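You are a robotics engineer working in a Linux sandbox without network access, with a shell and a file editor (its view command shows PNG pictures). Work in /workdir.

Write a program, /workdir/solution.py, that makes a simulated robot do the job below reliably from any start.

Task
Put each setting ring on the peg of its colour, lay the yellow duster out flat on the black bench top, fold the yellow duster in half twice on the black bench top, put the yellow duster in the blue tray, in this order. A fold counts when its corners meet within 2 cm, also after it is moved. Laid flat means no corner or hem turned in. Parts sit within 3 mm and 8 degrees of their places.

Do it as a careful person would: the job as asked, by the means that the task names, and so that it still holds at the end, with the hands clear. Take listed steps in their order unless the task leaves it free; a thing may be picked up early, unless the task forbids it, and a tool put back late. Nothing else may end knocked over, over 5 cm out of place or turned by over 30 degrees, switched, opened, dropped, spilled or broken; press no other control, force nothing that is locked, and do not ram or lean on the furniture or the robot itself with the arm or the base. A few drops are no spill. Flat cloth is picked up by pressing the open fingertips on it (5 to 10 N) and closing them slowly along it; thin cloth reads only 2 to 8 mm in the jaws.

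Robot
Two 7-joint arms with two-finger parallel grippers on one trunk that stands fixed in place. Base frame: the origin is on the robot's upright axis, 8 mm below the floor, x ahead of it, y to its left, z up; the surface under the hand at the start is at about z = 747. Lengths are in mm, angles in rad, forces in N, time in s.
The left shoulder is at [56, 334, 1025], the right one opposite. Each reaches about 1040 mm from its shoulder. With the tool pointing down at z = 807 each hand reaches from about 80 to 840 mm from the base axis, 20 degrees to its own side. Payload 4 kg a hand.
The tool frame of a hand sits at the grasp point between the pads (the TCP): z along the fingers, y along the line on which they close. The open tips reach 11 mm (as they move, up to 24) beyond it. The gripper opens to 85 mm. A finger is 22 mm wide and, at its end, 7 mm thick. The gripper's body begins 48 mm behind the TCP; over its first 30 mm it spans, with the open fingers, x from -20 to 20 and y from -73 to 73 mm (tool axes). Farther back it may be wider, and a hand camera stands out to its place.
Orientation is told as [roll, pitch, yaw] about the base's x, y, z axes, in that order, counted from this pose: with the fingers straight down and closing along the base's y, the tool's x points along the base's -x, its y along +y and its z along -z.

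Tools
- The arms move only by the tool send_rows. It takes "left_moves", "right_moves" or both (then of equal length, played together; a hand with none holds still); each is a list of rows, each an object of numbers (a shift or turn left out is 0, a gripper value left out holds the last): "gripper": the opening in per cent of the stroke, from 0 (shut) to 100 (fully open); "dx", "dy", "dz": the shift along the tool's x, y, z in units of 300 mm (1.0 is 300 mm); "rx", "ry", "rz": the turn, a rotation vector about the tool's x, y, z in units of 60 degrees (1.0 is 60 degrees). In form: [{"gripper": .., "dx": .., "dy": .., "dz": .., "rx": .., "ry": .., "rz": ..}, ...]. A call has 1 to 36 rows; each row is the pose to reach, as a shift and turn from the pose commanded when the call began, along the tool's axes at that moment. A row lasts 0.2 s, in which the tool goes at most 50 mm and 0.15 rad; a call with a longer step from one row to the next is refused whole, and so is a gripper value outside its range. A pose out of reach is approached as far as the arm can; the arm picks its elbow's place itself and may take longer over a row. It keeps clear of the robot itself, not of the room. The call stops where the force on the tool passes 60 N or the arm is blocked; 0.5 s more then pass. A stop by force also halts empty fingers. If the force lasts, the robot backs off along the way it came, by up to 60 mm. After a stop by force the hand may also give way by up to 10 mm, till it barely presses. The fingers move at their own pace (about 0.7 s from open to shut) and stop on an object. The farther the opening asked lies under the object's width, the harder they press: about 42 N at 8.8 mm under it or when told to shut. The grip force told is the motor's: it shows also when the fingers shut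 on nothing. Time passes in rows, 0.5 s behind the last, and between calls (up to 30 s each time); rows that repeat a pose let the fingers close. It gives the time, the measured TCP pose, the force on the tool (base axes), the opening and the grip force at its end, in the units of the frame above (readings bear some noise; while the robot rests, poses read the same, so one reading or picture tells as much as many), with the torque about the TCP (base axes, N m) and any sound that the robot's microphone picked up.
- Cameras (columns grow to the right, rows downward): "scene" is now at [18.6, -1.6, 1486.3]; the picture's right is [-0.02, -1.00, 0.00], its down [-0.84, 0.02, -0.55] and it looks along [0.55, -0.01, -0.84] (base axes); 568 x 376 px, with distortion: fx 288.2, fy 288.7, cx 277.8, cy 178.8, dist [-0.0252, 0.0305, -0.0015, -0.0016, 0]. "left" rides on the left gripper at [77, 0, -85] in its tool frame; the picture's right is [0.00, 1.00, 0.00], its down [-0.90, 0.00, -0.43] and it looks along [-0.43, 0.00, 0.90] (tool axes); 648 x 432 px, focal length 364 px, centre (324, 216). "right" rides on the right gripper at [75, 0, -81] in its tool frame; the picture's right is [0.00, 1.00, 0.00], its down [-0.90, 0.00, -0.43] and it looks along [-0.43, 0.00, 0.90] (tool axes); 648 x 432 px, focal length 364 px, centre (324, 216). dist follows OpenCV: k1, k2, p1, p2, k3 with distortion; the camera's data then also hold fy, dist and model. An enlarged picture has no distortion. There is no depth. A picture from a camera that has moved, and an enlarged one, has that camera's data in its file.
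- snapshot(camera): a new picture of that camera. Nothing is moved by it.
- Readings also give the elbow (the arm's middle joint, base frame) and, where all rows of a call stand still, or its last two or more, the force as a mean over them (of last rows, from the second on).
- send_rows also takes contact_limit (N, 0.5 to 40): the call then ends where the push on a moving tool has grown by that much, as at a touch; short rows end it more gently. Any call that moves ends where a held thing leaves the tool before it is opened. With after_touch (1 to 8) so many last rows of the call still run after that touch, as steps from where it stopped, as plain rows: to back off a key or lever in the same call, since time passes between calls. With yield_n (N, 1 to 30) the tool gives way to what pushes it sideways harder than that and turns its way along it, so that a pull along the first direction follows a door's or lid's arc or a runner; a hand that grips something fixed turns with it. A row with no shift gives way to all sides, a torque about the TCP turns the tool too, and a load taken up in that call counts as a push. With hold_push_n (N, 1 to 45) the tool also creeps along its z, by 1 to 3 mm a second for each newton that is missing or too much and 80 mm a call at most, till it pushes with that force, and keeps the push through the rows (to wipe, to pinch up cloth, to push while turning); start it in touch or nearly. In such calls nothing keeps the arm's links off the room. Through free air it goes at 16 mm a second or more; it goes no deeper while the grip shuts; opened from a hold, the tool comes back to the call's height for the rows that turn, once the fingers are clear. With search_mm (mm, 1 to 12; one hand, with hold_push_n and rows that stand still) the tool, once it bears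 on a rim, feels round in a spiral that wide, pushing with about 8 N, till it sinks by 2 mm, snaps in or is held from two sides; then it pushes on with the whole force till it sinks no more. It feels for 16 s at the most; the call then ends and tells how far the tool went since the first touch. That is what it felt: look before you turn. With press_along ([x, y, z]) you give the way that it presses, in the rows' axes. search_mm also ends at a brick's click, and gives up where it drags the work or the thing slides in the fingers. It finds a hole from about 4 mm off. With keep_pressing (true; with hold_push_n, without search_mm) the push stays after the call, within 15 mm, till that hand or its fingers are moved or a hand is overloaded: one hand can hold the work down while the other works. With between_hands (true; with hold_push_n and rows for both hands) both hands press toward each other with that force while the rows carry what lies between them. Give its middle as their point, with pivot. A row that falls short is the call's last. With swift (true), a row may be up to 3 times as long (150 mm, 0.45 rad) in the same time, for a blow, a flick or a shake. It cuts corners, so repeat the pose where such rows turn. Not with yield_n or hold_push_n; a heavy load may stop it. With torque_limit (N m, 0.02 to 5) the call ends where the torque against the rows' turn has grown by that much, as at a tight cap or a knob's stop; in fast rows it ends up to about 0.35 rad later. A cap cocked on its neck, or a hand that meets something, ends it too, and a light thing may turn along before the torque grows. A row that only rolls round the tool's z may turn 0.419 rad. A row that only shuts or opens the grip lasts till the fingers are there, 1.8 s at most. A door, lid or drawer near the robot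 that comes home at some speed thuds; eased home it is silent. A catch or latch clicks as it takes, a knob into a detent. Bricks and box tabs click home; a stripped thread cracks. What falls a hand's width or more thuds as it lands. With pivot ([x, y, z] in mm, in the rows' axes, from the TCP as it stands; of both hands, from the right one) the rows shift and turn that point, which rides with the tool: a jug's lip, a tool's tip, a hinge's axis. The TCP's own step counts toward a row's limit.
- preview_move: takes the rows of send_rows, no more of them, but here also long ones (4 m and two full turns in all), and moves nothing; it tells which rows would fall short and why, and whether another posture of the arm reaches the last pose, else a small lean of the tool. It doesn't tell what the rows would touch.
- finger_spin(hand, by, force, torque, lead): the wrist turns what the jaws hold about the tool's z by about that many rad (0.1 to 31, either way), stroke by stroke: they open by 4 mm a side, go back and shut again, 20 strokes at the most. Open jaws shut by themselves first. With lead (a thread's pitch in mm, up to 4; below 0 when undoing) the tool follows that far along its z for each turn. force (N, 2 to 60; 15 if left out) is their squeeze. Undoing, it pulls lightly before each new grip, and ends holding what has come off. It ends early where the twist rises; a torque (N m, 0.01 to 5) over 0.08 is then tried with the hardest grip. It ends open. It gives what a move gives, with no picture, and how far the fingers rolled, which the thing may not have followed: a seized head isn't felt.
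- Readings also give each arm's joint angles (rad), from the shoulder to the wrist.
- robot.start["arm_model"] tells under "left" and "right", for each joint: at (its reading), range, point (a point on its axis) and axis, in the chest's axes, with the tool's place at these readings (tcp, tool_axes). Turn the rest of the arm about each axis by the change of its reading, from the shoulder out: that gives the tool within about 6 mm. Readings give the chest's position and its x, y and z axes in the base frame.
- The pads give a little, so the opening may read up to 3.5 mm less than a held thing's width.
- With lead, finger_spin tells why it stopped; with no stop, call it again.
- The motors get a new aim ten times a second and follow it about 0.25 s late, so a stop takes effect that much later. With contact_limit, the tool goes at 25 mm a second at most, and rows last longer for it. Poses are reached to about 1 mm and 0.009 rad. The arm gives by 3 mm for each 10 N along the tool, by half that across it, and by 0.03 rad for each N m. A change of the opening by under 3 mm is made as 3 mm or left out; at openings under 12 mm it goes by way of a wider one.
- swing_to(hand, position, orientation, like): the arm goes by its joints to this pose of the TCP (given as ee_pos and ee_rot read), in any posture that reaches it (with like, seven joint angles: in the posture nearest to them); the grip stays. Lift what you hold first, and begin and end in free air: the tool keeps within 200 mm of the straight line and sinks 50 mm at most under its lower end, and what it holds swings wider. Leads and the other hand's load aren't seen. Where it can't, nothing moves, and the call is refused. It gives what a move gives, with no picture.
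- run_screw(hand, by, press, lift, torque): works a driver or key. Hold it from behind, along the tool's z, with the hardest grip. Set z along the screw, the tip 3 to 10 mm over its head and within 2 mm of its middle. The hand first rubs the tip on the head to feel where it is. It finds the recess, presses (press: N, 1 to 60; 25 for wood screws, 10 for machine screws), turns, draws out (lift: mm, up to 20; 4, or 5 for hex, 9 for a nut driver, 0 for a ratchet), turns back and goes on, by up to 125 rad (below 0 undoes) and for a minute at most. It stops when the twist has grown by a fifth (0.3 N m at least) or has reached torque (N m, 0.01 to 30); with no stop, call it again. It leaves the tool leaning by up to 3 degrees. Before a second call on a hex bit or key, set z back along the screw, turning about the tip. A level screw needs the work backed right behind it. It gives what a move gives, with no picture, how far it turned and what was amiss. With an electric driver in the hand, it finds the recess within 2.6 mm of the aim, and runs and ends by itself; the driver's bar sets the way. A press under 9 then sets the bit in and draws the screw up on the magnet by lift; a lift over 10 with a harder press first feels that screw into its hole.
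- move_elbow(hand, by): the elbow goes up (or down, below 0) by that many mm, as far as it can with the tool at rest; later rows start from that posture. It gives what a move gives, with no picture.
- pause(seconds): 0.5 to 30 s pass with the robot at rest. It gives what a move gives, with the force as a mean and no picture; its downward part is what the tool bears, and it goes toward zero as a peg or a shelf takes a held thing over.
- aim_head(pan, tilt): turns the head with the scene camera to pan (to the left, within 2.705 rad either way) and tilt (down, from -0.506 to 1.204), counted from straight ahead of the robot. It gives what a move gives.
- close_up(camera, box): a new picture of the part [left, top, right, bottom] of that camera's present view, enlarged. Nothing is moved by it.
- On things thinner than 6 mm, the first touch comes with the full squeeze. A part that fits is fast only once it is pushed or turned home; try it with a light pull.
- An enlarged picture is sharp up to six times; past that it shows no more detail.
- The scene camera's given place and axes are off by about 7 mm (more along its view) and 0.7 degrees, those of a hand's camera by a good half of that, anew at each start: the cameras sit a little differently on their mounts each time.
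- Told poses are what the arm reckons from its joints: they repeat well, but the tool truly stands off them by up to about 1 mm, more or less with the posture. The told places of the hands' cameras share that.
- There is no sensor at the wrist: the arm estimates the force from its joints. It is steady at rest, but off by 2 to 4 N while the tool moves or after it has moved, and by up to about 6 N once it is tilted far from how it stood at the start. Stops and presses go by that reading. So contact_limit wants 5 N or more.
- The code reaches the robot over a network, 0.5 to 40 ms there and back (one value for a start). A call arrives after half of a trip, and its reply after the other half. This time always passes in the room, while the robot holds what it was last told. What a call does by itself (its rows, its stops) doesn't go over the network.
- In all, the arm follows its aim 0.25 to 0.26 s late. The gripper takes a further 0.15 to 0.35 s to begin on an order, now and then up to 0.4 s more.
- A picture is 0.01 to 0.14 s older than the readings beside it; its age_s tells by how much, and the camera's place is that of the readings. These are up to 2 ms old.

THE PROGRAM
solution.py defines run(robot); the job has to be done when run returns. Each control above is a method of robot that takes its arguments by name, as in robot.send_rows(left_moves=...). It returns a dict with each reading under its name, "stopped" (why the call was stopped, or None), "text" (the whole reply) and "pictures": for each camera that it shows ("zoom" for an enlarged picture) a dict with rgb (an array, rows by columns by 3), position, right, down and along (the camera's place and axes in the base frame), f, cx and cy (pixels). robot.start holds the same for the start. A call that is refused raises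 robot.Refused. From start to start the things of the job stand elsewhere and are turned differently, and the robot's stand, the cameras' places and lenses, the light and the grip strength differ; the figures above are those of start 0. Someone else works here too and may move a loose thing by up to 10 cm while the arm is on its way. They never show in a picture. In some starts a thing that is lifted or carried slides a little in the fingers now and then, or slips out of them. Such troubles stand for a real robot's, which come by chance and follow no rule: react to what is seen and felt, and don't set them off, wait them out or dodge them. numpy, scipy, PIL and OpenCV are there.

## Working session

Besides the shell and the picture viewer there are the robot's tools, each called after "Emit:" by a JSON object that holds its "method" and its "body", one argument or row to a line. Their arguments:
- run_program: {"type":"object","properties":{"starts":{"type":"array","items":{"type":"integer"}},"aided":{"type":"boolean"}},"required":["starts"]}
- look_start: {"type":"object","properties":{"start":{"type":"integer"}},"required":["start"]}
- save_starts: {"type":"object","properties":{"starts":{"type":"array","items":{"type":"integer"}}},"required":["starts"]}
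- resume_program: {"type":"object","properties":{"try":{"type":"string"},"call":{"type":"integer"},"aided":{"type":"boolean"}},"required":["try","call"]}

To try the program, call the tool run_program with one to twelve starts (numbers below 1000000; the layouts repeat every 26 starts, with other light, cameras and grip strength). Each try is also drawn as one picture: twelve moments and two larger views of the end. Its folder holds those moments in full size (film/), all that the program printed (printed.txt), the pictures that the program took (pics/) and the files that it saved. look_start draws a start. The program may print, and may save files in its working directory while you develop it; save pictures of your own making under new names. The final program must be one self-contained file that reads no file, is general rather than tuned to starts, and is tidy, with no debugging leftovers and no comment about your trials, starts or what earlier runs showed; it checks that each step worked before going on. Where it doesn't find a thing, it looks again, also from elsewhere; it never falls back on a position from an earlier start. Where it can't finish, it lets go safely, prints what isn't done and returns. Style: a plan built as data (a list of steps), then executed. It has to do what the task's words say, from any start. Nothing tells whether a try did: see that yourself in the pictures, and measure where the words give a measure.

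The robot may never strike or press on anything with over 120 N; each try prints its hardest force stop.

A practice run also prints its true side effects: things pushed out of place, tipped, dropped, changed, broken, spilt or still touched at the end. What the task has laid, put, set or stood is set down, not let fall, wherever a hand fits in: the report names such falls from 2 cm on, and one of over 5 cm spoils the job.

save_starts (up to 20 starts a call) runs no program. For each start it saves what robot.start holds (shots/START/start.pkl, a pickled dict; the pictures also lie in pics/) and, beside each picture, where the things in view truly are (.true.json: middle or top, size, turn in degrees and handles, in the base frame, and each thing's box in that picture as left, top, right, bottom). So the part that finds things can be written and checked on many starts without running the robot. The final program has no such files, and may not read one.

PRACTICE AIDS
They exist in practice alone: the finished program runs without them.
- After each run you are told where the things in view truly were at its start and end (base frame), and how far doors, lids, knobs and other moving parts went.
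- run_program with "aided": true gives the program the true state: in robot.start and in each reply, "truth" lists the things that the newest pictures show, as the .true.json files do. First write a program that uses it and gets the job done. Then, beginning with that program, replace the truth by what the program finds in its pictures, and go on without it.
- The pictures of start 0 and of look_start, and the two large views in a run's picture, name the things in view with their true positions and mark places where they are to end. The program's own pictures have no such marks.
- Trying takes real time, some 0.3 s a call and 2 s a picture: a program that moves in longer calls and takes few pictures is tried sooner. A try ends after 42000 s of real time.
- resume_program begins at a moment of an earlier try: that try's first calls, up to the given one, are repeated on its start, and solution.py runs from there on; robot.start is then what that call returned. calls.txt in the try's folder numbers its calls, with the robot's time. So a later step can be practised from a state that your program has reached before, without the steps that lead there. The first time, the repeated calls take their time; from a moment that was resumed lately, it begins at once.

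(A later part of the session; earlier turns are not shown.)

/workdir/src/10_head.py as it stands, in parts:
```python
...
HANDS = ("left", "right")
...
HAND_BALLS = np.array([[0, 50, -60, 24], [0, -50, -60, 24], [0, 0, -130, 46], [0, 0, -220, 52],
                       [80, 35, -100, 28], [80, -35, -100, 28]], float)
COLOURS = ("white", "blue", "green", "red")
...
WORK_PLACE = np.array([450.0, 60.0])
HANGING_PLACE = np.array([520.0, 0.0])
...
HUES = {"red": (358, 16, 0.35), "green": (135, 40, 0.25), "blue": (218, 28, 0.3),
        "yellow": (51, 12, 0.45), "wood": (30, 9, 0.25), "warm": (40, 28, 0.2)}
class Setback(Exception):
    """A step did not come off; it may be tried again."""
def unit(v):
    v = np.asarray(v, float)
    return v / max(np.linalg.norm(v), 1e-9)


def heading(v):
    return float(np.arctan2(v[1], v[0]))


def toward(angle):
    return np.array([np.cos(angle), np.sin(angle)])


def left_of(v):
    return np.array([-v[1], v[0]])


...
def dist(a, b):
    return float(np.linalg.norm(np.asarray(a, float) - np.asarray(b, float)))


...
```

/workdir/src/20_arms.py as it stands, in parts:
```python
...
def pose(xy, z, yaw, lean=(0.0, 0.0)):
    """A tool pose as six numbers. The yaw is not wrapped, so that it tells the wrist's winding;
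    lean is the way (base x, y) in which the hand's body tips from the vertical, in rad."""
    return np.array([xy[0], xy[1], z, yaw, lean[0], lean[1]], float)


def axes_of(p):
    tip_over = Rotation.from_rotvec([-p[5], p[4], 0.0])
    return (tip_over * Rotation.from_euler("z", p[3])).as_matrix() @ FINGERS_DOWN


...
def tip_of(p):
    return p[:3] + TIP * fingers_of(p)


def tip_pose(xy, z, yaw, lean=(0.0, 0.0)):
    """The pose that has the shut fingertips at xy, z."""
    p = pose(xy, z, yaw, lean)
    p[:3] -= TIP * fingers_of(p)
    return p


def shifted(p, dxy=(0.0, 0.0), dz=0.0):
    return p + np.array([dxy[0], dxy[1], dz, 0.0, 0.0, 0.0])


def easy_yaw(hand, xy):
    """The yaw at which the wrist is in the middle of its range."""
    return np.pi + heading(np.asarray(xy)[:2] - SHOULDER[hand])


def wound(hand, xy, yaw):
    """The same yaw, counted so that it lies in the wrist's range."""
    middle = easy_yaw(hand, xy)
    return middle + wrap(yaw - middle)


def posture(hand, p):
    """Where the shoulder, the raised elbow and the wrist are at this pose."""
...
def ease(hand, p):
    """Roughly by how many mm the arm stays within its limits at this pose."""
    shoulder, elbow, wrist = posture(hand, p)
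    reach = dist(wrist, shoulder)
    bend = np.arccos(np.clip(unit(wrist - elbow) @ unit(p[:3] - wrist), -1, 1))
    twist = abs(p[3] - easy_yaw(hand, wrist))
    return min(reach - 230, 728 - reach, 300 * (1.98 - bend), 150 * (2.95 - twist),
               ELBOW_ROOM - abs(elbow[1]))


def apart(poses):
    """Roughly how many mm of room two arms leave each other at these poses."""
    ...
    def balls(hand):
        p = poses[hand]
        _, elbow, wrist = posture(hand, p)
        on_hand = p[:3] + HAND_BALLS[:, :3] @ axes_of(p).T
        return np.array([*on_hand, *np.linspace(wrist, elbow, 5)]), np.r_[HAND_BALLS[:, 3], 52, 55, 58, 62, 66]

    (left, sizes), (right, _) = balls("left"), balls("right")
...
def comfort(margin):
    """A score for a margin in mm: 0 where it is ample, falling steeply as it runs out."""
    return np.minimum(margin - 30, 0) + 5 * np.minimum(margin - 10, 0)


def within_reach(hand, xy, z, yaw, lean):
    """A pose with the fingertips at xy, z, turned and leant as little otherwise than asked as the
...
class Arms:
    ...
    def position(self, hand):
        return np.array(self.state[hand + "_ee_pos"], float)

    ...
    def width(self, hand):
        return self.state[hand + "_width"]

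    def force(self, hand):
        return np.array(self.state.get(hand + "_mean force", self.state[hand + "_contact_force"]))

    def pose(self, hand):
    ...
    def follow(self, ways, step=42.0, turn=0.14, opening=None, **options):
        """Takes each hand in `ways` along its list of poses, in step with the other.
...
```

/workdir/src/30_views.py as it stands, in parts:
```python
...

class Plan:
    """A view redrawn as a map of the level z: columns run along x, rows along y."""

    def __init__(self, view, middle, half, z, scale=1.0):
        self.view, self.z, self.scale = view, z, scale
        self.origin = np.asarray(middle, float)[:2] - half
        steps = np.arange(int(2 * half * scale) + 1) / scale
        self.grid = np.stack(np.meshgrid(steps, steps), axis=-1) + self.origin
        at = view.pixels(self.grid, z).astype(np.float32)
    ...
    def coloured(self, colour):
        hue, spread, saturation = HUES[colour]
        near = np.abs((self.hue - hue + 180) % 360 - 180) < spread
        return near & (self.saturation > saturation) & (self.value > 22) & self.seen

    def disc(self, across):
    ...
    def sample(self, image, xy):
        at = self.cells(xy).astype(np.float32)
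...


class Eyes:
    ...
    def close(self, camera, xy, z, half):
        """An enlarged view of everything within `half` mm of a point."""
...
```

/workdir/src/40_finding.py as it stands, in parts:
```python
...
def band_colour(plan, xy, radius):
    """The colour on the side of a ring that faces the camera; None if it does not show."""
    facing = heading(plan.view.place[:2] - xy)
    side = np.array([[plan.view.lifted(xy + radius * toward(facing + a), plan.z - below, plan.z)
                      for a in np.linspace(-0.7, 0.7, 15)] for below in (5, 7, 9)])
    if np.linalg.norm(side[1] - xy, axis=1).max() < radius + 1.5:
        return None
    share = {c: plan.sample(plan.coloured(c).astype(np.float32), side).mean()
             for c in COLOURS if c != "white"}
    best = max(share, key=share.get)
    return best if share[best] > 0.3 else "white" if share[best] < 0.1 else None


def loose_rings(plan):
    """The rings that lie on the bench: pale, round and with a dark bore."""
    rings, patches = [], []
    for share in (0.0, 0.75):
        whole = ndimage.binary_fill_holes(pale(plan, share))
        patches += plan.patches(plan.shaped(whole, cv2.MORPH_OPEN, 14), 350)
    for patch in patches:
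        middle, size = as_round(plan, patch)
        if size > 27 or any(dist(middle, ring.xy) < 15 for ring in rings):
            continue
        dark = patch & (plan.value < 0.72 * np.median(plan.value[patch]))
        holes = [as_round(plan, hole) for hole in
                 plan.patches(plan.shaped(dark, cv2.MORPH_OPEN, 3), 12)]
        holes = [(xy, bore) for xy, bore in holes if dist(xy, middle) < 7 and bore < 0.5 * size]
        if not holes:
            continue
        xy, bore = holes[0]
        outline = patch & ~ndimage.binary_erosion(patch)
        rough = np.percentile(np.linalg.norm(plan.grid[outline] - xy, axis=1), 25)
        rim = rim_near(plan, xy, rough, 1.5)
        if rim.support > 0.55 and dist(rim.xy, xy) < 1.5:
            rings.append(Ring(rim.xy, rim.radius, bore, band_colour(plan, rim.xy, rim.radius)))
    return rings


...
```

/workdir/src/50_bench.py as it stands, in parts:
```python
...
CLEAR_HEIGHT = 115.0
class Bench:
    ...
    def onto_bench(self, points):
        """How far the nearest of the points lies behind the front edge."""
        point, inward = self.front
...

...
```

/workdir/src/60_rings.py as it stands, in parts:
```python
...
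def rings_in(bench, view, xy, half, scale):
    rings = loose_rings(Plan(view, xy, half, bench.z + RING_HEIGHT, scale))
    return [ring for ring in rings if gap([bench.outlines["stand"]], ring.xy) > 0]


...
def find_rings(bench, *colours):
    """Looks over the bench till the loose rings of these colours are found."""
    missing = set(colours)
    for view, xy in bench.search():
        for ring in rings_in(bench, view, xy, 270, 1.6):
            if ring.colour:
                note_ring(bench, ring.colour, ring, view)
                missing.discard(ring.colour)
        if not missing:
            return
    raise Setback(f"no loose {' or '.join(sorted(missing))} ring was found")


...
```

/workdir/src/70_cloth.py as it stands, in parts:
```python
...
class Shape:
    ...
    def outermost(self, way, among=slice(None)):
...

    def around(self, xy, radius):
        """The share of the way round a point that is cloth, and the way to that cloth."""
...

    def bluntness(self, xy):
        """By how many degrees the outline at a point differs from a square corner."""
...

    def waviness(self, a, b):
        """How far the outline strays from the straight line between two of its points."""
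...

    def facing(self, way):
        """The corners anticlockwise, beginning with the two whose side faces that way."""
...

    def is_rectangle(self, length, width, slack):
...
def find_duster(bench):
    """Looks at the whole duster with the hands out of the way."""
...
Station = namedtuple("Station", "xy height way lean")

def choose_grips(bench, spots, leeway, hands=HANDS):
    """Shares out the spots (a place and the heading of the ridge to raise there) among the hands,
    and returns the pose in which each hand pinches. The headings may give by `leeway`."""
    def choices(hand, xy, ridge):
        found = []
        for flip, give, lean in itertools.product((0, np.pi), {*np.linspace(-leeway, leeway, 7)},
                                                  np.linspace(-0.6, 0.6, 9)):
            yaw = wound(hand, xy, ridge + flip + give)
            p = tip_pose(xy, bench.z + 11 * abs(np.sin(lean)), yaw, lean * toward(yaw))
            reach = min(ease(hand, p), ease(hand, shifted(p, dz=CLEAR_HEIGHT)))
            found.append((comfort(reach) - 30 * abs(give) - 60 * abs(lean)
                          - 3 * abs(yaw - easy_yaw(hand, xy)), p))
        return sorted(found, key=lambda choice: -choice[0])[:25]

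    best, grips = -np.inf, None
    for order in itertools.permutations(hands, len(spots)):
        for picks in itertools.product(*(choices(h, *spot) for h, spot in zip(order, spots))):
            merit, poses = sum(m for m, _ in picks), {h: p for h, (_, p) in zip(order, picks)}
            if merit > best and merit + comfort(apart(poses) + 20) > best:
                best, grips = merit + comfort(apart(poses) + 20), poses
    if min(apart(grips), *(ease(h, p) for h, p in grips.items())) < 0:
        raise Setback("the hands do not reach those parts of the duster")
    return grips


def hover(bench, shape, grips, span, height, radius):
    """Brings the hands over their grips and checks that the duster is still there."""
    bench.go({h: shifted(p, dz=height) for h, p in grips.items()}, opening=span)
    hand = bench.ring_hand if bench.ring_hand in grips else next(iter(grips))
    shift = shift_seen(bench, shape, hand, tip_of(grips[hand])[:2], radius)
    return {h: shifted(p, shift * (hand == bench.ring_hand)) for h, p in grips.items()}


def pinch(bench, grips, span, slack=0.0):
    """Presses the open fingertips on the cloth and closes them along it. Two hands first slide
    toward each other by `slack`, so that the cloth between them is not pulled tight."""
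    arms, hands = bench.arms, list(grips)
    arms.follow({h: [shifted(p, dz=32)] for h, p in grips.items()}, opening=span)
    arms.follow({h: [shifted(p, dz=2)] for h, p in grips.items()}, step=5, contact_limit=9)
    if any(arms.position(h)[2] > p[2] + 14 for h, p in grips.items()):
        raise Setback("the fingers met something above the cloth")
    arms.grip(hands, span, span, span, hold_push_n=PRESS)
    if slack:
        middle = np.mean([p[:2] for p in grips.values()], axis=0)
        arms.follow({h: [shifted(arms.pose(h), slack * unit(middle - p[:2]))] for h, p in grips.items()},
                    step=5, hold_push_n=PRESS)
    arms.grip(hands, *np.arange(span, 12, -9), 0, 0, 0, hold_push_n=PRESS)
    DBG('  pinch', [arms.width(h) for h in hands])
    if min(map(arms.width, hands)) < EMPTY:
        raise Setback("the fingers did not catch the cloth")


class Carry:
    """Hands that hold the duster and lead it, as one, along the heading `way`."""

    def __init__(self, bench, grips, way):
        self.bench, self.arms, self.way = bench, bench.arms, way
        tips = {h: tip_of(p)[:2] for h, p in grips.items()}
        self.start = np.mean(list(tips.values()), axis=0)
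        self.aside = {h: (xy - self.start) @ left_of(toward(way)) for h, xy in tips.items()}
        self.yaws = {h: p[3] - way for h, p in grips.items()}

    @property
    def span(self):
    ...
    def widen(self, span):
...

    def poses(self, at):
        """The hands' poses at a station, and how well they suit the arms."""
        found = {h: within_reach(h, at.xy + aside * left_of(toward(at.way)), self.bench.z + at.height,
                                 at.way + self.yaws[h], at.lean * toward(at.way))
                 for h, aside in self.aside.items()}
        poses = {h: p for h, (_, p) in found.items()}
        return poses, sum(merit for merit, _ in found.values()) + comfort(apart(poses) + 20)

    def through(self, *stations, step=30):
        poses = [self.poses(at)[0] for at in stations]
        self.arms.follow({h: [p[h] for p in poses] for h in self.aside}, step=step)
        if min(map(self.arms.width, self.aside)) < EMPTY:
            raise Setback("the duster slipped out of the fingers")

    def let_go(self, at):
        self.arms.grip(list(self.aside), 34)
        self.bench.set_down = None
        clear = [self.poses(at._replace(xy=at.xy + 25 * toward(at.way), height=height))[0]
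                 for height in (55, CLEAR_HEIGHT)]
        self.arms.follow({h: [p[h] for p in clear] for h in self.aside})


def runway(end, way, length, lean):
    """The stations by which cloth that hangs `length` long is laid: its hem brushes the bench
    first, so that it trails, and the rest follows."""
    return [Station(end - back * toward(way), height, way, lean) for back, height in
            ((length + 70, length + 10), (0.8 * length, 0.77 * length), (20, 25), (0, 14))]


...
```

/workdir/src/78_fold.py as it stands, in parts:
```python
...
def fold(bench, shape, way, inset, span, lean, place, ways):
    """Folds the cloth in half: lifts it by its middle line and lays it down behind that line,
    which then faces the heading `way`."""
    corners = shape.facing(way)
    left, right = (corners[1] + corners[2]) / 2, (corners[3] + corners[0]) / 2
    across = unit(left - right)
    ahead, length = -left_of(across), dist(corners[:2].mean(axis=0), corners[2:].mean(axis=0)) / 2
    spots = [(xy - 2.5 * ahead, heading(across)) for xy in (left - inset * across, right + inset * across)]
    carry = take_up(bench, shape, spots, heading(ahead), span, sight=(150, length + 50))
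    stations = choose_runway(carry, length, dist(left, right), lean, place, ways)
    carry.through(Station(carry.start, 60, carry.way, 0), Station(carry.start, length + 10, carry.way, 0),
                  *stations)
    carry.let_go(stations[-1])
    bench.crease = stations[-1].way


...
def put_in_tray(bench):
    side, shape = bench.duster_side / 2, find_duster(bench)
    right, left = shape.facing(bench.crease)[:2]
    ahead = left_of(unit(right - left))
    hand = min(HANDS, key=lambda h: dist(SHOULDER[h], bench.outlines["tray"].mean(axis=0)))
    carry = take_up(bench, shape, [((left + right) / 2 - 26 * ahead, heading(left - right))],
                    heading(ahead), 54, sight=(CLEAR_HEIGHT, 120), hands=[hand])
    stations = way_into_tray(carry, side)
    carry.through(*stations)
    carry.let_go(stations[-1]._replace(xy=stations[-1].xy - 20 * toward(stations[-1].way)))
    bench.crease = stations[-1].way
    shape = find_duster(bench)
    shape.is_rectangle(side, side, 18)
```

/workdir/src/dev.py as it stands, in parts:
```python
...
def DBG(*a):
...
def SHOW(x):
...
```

```bash
cd /workdir && python3 - <<'E'
s=open('src/40_finding.py').read()
old=s[s.index("    share = {c: plan.sample"):s.index("def loose_rings")]
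s=s.replace(old,'''    typical = np.median(plan.sample(plan.rgb, side), axis=(0, 1), keepdims=True)
    hue, saturation, _ = cv2.cvtColor(typical, cv2.COLOR_RGB2HSV)[0, 0]
    if saturation < 0.14:
        return "white"
    return next((c for c in COLOURS if c in HUES and has_hue(hue, c)), None)


''')
open('src/40_finding.py','w').write(s)
s=open('src/30_views.py').read()
s=s.replace('''        hue, spread, saturation = HUES[colour]
        near = np.abs((self.hue - hue + 180) % 360 - 180) < spread
        return near & (self.saturation > saturation) & (self.value > 22) & self.seen
''','''        vivid = (self.saturation > HUES[colour][2]) & (self.value > 22)
        return has_hue(self.hue, colour) & vivid & self.seen
''').replace('''class Plan:''','''def has_hue(hue, colour):
    return np.abs((hue - HUES[colour][0] + 180) % 360 - 180) < HUES[colour][1]


class Plan:''')
open('src/30_views.py','w').write(s)
s=open('src/60_rings.py').read()
s=s.replace('''            if ring.colour:
                note_ring''','''            if ring.colour in missing:
                note_ring''').replace('ring.xy) > 0]','ring.xy) > 5]')
open('src/60_rings.py','w').write(s)

s=open('src/70_cloth.py').read()
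old=s[s.index("def runway("):]
s=s.replace(old,'''def runway(middle, way, length, lean=0.0):
    """The stations by which cloth that hangs `length` long is laid round `middle`: its hem
    brushes the bench first, so that it trails, and the rest follows."""
    end = middle + (length / 2 - 22) * toward(way)
    return [Station(end - back * toward(way), height, way, lean) for back, height in
            ((1.35 * length + 10, 1.05 * length + 5), (0.82 * length, 0.78 * length), (20, 25), (0, 14))]


def choose_runway(carry, length, width, stations_for, place, ways, turn=0.7):
    """Where to lay the hanging cloth: clear of other things, within reach, and as near to
    `place` and to one of the headings `ways` as that allows."""
    room = carry.bench.room()
    middles = np.array(list(itertools.product(range(300, 720, 15), range(-330, 400, 15))), float)
    under = np.array(list(itertools.product(np.linspace(-0.5, 0.5, 9) * length,
                                            np.linspace(-0.5, 0.5, 9) * width)))
    options = []
    for way, off in itertools.product(ways, np.arange(-turn, turn + 0.05, 0.1)):
        axes = np.array([toward(way + off), left_of(toward(way + off))])
        free = room(middles[:, None] + under @ axes).min(axis=1)
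        behind = room(middles[:, None] + (under[:9] - [length / 4, 0]) @ axes, edges=False).min(axis=1)
        merit = (2 * comfort(free - 10) + comfort(behind + 25) - 40 * abs(off)
                 - 0.06 * np.linalg.norm(middles - place, axis=1))
        options += [(merit[i], way + off, middles[i]) for i in np.argsort(-merit)[:150:3]]
    best, stations = -np.inf, None
    for merit, way, middle in sorted(options, key=lambda option: -option[0])[:500]:
        if merit > best:
            trial = stations_for(middle, way)
            merit += carry.poses(trial[0])[1] / 2 + min(carry.poses(at)[1] for at in (trial[-1], *leaving(trial[-1])))
            if merit > best:
                best, stations = merit, trial
    DBG('  runway', stations[-1].xy, np.degrees(stations[-1].way), best)
    return stations


def take_up(bench, shape, grips, way, span, slack=0.0, sight=(70, 60)):
    grips = hover(bench, shape, grips, span, *sight)
    DBG('  grips', *[(h, tip_of(p)[:2], np.degrees(p[3:])) for h, p in grips.items()], apart(grips))
    pinch(bench, grips, span, slack)
    return Carry(bench, {h: bench.arms.pose(h) for h in grips}, way)
''')
s=s.replace('''        clear = [self.poses(at._replace(xy=at.xy + 25 * toward(at.way), height=height))[0]
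                 for height in (55, CLEAR_HEIGHT)]
''','''        clear = [self.poses(station)[0] for station in leaving(at)]
''').replace('''class Carry:''','''def leaving(at):
    """The stations by which open fingers leave the edge that they have laid down."""
    return [at._replace(xy=at.xy + 45 * np.tan(at.lean) * toward(at.way), height=height)
            for height in (at.height + 45, CLEAR_HEIGHT)]


class Carry:''')
s=s.replace('''        self.yaws = {h: p[3] - way for h, p in grips.items()}
''','''        self.yaws = {h: p[3] - way for h, p in grips.items()}
        self.splay = 0.0
''').replace('''        found = {h: within_reach(h, at.xy + aside * left_of(toward(at.way)), self.bench.z + at.height,
                                 at.way + self.yaws[h], at.lean * toward(at.way))
''','''        ahead, left = toward(at.way), left_of(toward(at.way))
        found = {h: within_reach(h, at.xy + aside * left, self.bench.z + at.height, at.way + self.yaws[h],
                                 at.lean * ahead + self.splay * np.sign(aside) * left)
''').replace('''    def through(self, *stations, step=30):
        poses = [self.poses(at)[0] for at in stations]
        self.arms.follow({h: [p[h] for p in poses] for h in self.aside}, step=step)
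''','''    def through(self, *stations, step=30, **options):
        poses = [self.poses(at)[0] for at in stations]
        self.arms.follow({h: [p[h] for p in poses] for h in self.aside}, step=step, **options)
''')
s=s.replace('''    arms.follow({h: [shifted(p, dz=32)] for h, p in grips.items()}, opening=span)
    arms.follow({h: [shifted(p, dz=2)] for h, p in grips.items()}, step=5, contact_limit=9)
    if any(arms.position(h)[2] > p[2] + 14''','''    arms.follow({h: [shifted(p, dz=30)] for h, p in grips.items()}, opening=span)
    arms.follow({h: [shifted(p, dz=20), shifted(p, dz=2)] for h, p in grips.items()}, step=5, contact_limit=9)
    if any(arms.position(h)[2] > p[2] + 14''')
open('src/70_cloth.py','w').write(s)
s=open('src/20_arms.py').read()
s=s.replace('''        _, elbow, wrist = posture(hand, p)
        on_hand = p[:3] + HAND_BALLS[:, :3] @ axes_of(p).T
        return np.array([*on_hand, *np.linspace(wrist, elbow, 5)]), np.r_[HAND_BALLS[:, 3], 52, 55, 58, 62, 66]
''','''        shoulder, elbow, wrist = posture(hand, p)
        on_hand = p[:3] + HAND_BALLS[:, :3] @ axes_of(p).T
        on_arm = [*np.linspace(wrist, elbow, 5), (3 * elbow + shoulder) / 4]
        return np.array([*on_hand, *on_arm]), np.r_[HAND_BALLS[:, 3], 54, 58, 64, 70, 76, 76]
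''')
open('src/20_arms.py','w').write(s)
E
cat > src/75_flat.py <<'E'


# ---------------------------------------------------------------------------------------------
# Laying the duster flat
# ---------------------------------------------------------------------------------------------

def is_flat(shape):
    side = np.sqrt(shape.area)
    return side > 260 and shape.is_rectangle(side, side, 14)


def front_of_heap(shape):
    """The left and right ends of the bunched edge that a heap turns to the robot."""
    right = shape.outermost(unit([-1, -0.6]))
    spacing = np.linalg.norm(shape.outline - right, axis=1)
    return shape.outermost(unit([-1, 0.8]), (spacing > 0.5 * min(spacing.max(), 230)) & (spacing < 180)), right


def spot_behind(shape, end, back, margin):
    """The point nearest to 45 mm behind `end` that lies `margin` within the outline."""
    within = shape.plan.grid[ndimage.distance_transform_edt(shape.mask) > margin]
    offsets = within - (end + 45 * back)
    return within[np.hypot(2 * offsets @ back, offsets @ left_of(back)).argmin()]


def open_out(bench, shape):
    """Hangs the duster up by two places behind its near edge and draws it onto the bench over
    the front edge, which combs out the two corners that come last."""
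    heaped = shape.area < 200 ** 2
    left, right = front_of_heap(shape) if heaped else shape.facing(np.pi)[:2]
    across = unit(left - right)
    way, span = heading(-left_of(across)), 56 if heaped else 40
    spots = [spot_behind(shape, end, toward(way), 19 if heaped else 42) for end in (left, right)]
    splay = np.clip((150 - dist(*spots)) / 160, 0, 0.55)
    grips = {}
    for hand, xy, side in zip(HANDS, spots, (1, -1)):
        p = within_reach(hand, xy, bench.z, way + np.pi, side * splay * across)[1]
        grips[hand] = shifted(p, dz=np.abs(axes_of(p)[2, :2]) @ [11, span / 2 + 5])
    carry = take_up(bench, shape, grips, heading(left_of(spots[1] - spots[0])), span)
    carry.splay = splay
    hanging = Station(HANGING_PLACE, 380, 0, 0)
    carry.through(Station(carry.start, 70, carry.way, 0), step=20)
    carry.through(Station((carry.start + HANGING_PLACE) / 2, 280, carry.way / 2, 0), hanging)
    if carry.span < 200:
        carry.widen(200)
        carry.through(hanging, step=3, contact_limit=6)
        carry.widen(dist(*(tip_of(bench.arms.pose(h)) for h in HANDS)) - 6)
        DBG('  span', carry.span)
    carry.splay = np.clip((150 - carry.span) / 160, 0, 0.55)
    SHOW(bench.eyes.close("scene", HANGING_PLACE, bench.z + 250, 280))

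    def over_the_edge(middle, way):
        end = middle + (LARGEST_SIDE / 2 - 40) * toward(way)
        start = end - (bench.onto_bench(end) + 30) / (bench.front[1] @ toward(way)) * toward(way)
        return [Station(start, 380, way, 0), Station(start, 220, way, 0),
                Station(end - 40 * toward(way), 45, way, 0), Station(end, 16, way, 0)]

    stations = choose_runway(carry, LARGEST_SIDE, LARGEST_SIDE - 30, over_the_edge, WORK_PLACE, [heading(bench.front[1])])
    carry.through(*stations)
    carry.let_go(stations[-1])


def shows_hem(shape):
    """Whether the near side runs between two free corners."""
    left, right = shape.facing(np.pi)[:2]
    DBG('  hem', dist(left, right), shape.bluntness(left), shape.bluntness(right), shape.waviness(left, right))
    return dist(left, right) > 250 and max(shape.bluntness(left), shape.bluntness(right)) < 22


def lay_by_corners(bench, shape):
    """Hangs the duster up by its two near corners and lays it down behind them."""
    left, right = shape.facing(np.pi)[:2]
    side = dist(left, right)
    inward = [shape.around(corner, 25)[1] for corner in (left, right)]
    spots = [(corner + 15 * way, heading(way) + np.pi / 2) for corner, way in zip((left, right), inward)]
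    carry = take_up(bench, shape, choose_grips(bench, spots), np.pi + heading(left_of(right - left)), 34, slack=6)
    stations = choose_runway(carry, side, side, lambda *at: runway(*at, side), WORK_PLACE, [np.pi], 1.6)
    carry.through(Station(carry.start, 50, carry.way, 0), step=17)
    carry.widen(carry.span - 4)
    carry.through(Station((2 * carry.start + stations[0].xy) / 3, side, carry.way, 0), *stations)
    DBG('  widths', [bench.arms.width(h) for h in HANDS], [bench.arms.force(h)[1] for h in HANDS])
    carry.let_go(stations[-1])


def lay_flat(bench):
    combed = False
    for _ in range(3):
        shape = find_duster(bench)
        if is_flat(shape):
            bench.duster_side = np.sqrt(shape.area)
            return
        if combed and shows_hem(shape):
            lay_by_corners(bench, shape)
            combed = False
        else:
            if _: break
            open_out(bench, shape)
            combed = True
    raise Setback("the duster does not lie flat yet")
E
python3 - <<'E'
s=open('/workdir/src/70_cloth.py').read()
old=s[s.index("def choose_grips("):s.index("def hover(")]
s=s.replace(old,'''def choose_grips(bench, spots, hands=HANDS):
    """Shares out the spots (a place and the heading of the ridge to raise there) among the hands,
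    and returns the pose in which each hand pinches."""
    def choices(hand, xy, ridge):
        for flip, lean in itertools.product((0, np.pi), np.linspace(-0.6, 0.6, 9)):
            yaw = wound(hand, xy, ridge + flip)
            p = tip_pose(xy, bench.z + 11 * abs(np.sin(lean)), yaw, lean * toward(yaw))
            reach = min(ease(hand, p), ease(hand, shifted(p, dz=CLEAR_HEIGHT)))
            yield comfort(reach) - 150 * abs(lean) - 3 * abs(yaw - easy_yaw(hand, xy)), p

    best, grips = -np.inf, None
    for order in itertools.permutations(hands, len(spots)):
        for picks in itertools.product(*(choices(h, *spot) for h, spot in zip(order, spots))):
            poses = {h: p for h, (_, p) in zip(order, picks)}
            merit = sum(m for m, _ in picks) + comfort(apart(poses) + 15) + 0.05 * min(apart(poses), 100)
            if merit > best:
                best, grips = merit, poses
    return grips


''')
open('/workdir/src/70_cloth.py','w').write(s)
s=open('/workdir/src/78_fold.py').read()
s=s.replace("take_up(bench, shape, spots,","take_up(bench, shape, choose_grips(bench, spots),")
s=s.replace("dist(left, right), lean, place, ways)","dist(left, right), lambda *at: runway(*at, length, lean), place, ways)")
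s=s.replace('''    carry = take_up(bench, shape, [((left + right) / 2 - 26 * ahead, heading(left - right))],
                    heading(ahead), 54, sight=(CLEAR_HEIGHT, 120), hands=[hand])''','''    grips = choose_grips(bench, [((left + right) / 2 - 26 * ahead, heading(left - right))], [hand])
    carry = take_up(bench, shape, grips, heading(ahead), 54, sight=(70, 120))''').replace("carry.let_go(stations[-1]._replace(xy=stations[-1].xy - 20 * toward(stations[-1].way)))","carry.let_go(stations[-1])")
open('/workdir/src/78_fold.py','w').write(s)
s=open('/workdir/src/10_head.py').read()
s=s.replace("PRESS = ","LARGEST_SIDE = 360.0\nPRESS = ")
open('/workdir/src/10_head.py','w').write(s)
E
tools/exp.sh again
```

```text
(no output)
```

Emit:
{"method": "run_program", "body": {
  "starts": [0,1,2,4],
  "aided": true
}}

```text
start 0: the program ran to its end; ended at 195 s after 119 calls; force stops 0; side effects: none; picture: runs/038_start0/film.png
truly, at the start (base frame, mm): wooden peg stand middle [696.0, 267.0, 766.0], turned 75.0 degrees; white-banded setting ring middle [662.0, 454.0, 754.0], turned 118.0 degrees; blue-banded setting ring middle [471.0, 411.0, 754.0], turned -167.0 degrees; green-banded setting ring middle [348.0, 120.0, 754.0], turned -132.0 degrees; red-banded setting ring middle [406.0, 462.0, 754.0], turned -8.0 degrees; yellow duster middle [745.0, -39.0, 770.0], its own corners [[665.0, 9.0, 748.0], [665.0, -128.0, 748.0], [812.0, -10.0, 774.0], [707.0, 97.0, 748.0]], 23% lying open; black bench top top [636.0, -14.0, 747.0], turned -86.0 degrees; tray top [559.0, -272.0, 751.0], turned -99.0 degrees; blue tray middle [559.0, -272.0, 760.0], turned -99.0 degrees
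truly, at the end (base frame, mm): wooden peg stand middle [695.0, 265.0, 766.0], turned 75.0 degrees; white-banded setting ring middle [673.0, 183.0, 772.0], turned 145.0 degrees; blue-banded setting ring middle [686.0, 232.0, 772.0], turned -141.0 degrees; green-banded setting ring middle [701.0, 284.0, 772.0], turned -66.0 degrees; red-banded setting ring middle [716.0, 342.0, 772.0], turned 1.0 degrees; yellow duster middle [497.0, 171.0, 758.0], its own corners [[505.0, 309.0, 748.0], [543.0, 82.0, 772.0], [367.0, 99.0, 757.0], [372.0, 322.0, 748.0]], 42% lying open; black bench top top [636.0, -14.0, 747.0], turned -86.0 degrees; tray top [559.0, -272.0, 751.0], turned -99.0 degrees; blue tray middle [559.0, -272.0, 760.0], turned -99.0 degrees; orange rubber stop middle [480.0, 702.0, 756.0], turned -86.0 degrees; brass thumb nut middle [347.0, 744.0, 755.0], turned -86.0 degrees
SETBACK 119 lay_flat the duster does not lie flat yet

start 1: the program ran to its end; ended at 241 s after 132 calls; force stops 0; side effects: none; picture: runs/038_start1/film.png
truly, at the start (base frame, mm): wooden peg stand middle [647.0, 88.0, 753.0], turned -159.0 degrees; white-banded setting ring middle [449.0, 249.0, 741.0], turned -54.0 degrees; blue-banded setting ring middle [354.0, 320.0, 741.0], turned 133.0 degrees; green-banded setting ring middle [613.0, 334.0, 741.0], turned -107.0 degrees; red-banded setting ring middle [864.0, 133.0, 741.0], turned 12.0 degrees; yellow duster middle [693.0, -189.0, 756.0], its own corners [[619.0, -131.0, 734.0], [582.0, -246.0, 734.0], [770.0, -194.0, 736.0], [721.0, -86.0, 734.0]], 23% lying open; black bench top top [629.0, -133.0, 734.0], turned -92.0 degrees; tray top [598.0, -478.0, 738.0], turned -122.0 degrees
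truly, at the end (base frame, mm): wooden peg stand middle [646.0, 88.0, 753.0], turned -159.0 degrees; white-banded setting ring middle [726.0, 118.0, 759.0], turned -54.0 degrees; blue-banded setting ring middle [679.0, 101.0, 759.0], turned 114.0 degrees; green-banded setting ring middle [628.0, 81.0, 759.0], turned -126.0 degrees; red-banded setting ring middle [571.0, 60.0, 759.0], turned 3.0 degrees; yellow duster middle [422.0, 301.0, 735.0], its own corners [[597.0, 477.0, 745.0], [594.0, 126.0, 734.0], [250.0, 126.0, 734.0], [252.0, 468.0, 734.0]], 99% lying open; black bench top top [629.0, -133.0, 734.0], turned -92.0 degrees; tray top [598.0, -478.0, 738.0], turned -122.0 degrees; brass thumb nut middle [420.0, 651.0, 742.0], turned -92.0 degrees; blue tray middle [598.0, -478.0, 746.0], turned -122.0 degrees; orange rubber stop middle [548.0, 596.0, 742.0], turned -92.0 degrees; blue push knob middle [418.0, 721.0, 747.0], turned -92.0 degrees; brass thumb nut middle [613.0, 593.0, 742.0], turned -92.0 degrees
SETBACK 132 lay_flat the duster does not lie flat yet

start 2: the program ran to its end; ended at 234 s after 129 calls; force stops 0; side effects: none; picture: runs/038_start2/film.png
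truly, at the start (base frame, mm): wooden peg stand middle [708.0, 314.0, 762.0], turned 77.0 degrees; white-banded setting ring middle [381.0, 311.0, 750.0], turned 66.0 degrees; blue-banded setting ring middle [580.0, 163.0, 750.0], turned 99.0 degrees; green-banded setting ring middle [480.0, 262.0, 750.0], turned 164.0 degrees; red-banded setting ring middle [471.0, 157.0, 750.0], turned 156.0 degrees; yellow duster middle [744.0, 46.0, 767.0], its own corners [[683.0, 96.0, 747.0], [650.0, -27.0, 744.0], [785.0, 75.0, 816.0], [795.0, 161.0, 744.0]], 22% lying open; black bench top top [672.0, -27.0, 743.0], turned -86.0 degrees; tray top [607.0, -284.0, 747.0], turned -85.0 degrees; blue tray middle [607.0, -284.0, 756.0], turned -85.0 degrees; orange rubber stop middle [507.0, 687.0, 752.0], turned -86.0 degrees; brass thumb nut middle [572.0, 692.0, 751.0], turned -86.0 degrees; brass thumb nut middle [637.0, 697.0, 751.0], turned -86.0 degrees; black clamp bar middle [597.0, 759.0, 748.0], turned -87.0 degrees
truly, at the end (base frame, mm): wooden peg stand middle [708.0, 314.0, 762.0], turned 77.0 degrees; white-banded setting ring middle [689.0, 230.0, 768.0], turned 111.0 degrees; blue-banded setting ring middle [700.0, 279.0, 768.0], turned 152.0 degrees; green-banded setting ring middle [712.0, 333.0, 768.0], turned -152.0 degrees; red-banded setting ring middle [726.0, 392.0, 768.0], turned -147.0 degrees; yellow duster middle [455.0, 62.0, 744.0], its own corners [[630.0, 241.0, 748.0], [629.0, -112.0, 744.0], [284.0, -112.0, 744.0], [284.0, 226.0, 744.0]], 99% lying open; black bench top top [672.0, -27.0, 743.0], turned -86.0 degrees; tray top [607.0, -284.0, 747.0], turned -85.0 degrees; blue tray middle [607.0, -284.0, 756.0], turned -85.0 degrees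; brass thumb nut middle [374.0, 727.0, 751.0], turned -86.0 degrees
SETBACK 129 lay_flat the duster does not lie flat yet

start 4: the program ran to its end; ended at 200 s after 119 calls; force stops 0; side effects: none; picture: runs/038_start4/film.png
truly, at the start (base frame, mm): wooden peg stand middle [756.0, 307.0, 758.0], turned -103.0 degrees; white-banded setting ring middle [636.0, 167.0, 746.0], turned 34.0 degrees; blue-banded setting ring middle [582.0, 121.0, 746.0], turned -87.0 degrees; green-banded setting ring middle [509.0, 41.0, 746.0], turned 97.0 degrees; red-banded setting ring middle [538.0, 317.0, 746.0], turned -87.0 degrees; yellow duster middle [734.0, -12.0, 760.0], its own corners [[618.0, 13.0, 740.0], [682.0, -128.0, 740.0], [766.0, 18.0, 796.0], [691.0, 137.0, 761.0]], 22% lying open; black bench top top [691.0, -23.0, 739.0], turned -84.0 degrees; tray top [611.0, -299.0, 743.0], turned -86.0 degrees; blue tray middle [611.0, -299.0, 751.0], turned -86.0 degrees
truly, at the end (base frame, mm): wooden peg stand middle [756.0, 308.0, 758.0], turned -104.0 degrees; white-banded setting ring middle [776.0, 390.0, 764.0], turned 82.0 degrees; blue-banded setting ring middle [764.0, 342.0, 764.0], turned -25.0 degrees; green-banded setting ring middle [751.0, 288.0, 764.0], turned 166.0 degrees; red-banded setting ring middle [737.0, 230.0, 764.0], turned -52.0 degrees; yellow duster middle [560.0, 48.0, 749.0], its own corners [[578.0, 203.0, 755.0], [593.0, -24.0, 741.0], [452.0, -44.0, 794.0], [388.0, 180.0, 740.0]], 53% lying open; black bench top top [691.0, -23.0, 739.0], turned -84.0 degrees; tray top [611.0, -299.0, 743.0], turned -86.0 degrees; blue tray middle [611.0, -299.0, 751.0], turned -86.0 degrees; brass thumb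 nut middle [376.0, 724.0, 747.0], turned -84.0 degrees
SETBACK 35 put_ring the white ring is no longer where it was seen
SETBACK 119 lay_flat the duster does not lie flat yet
```

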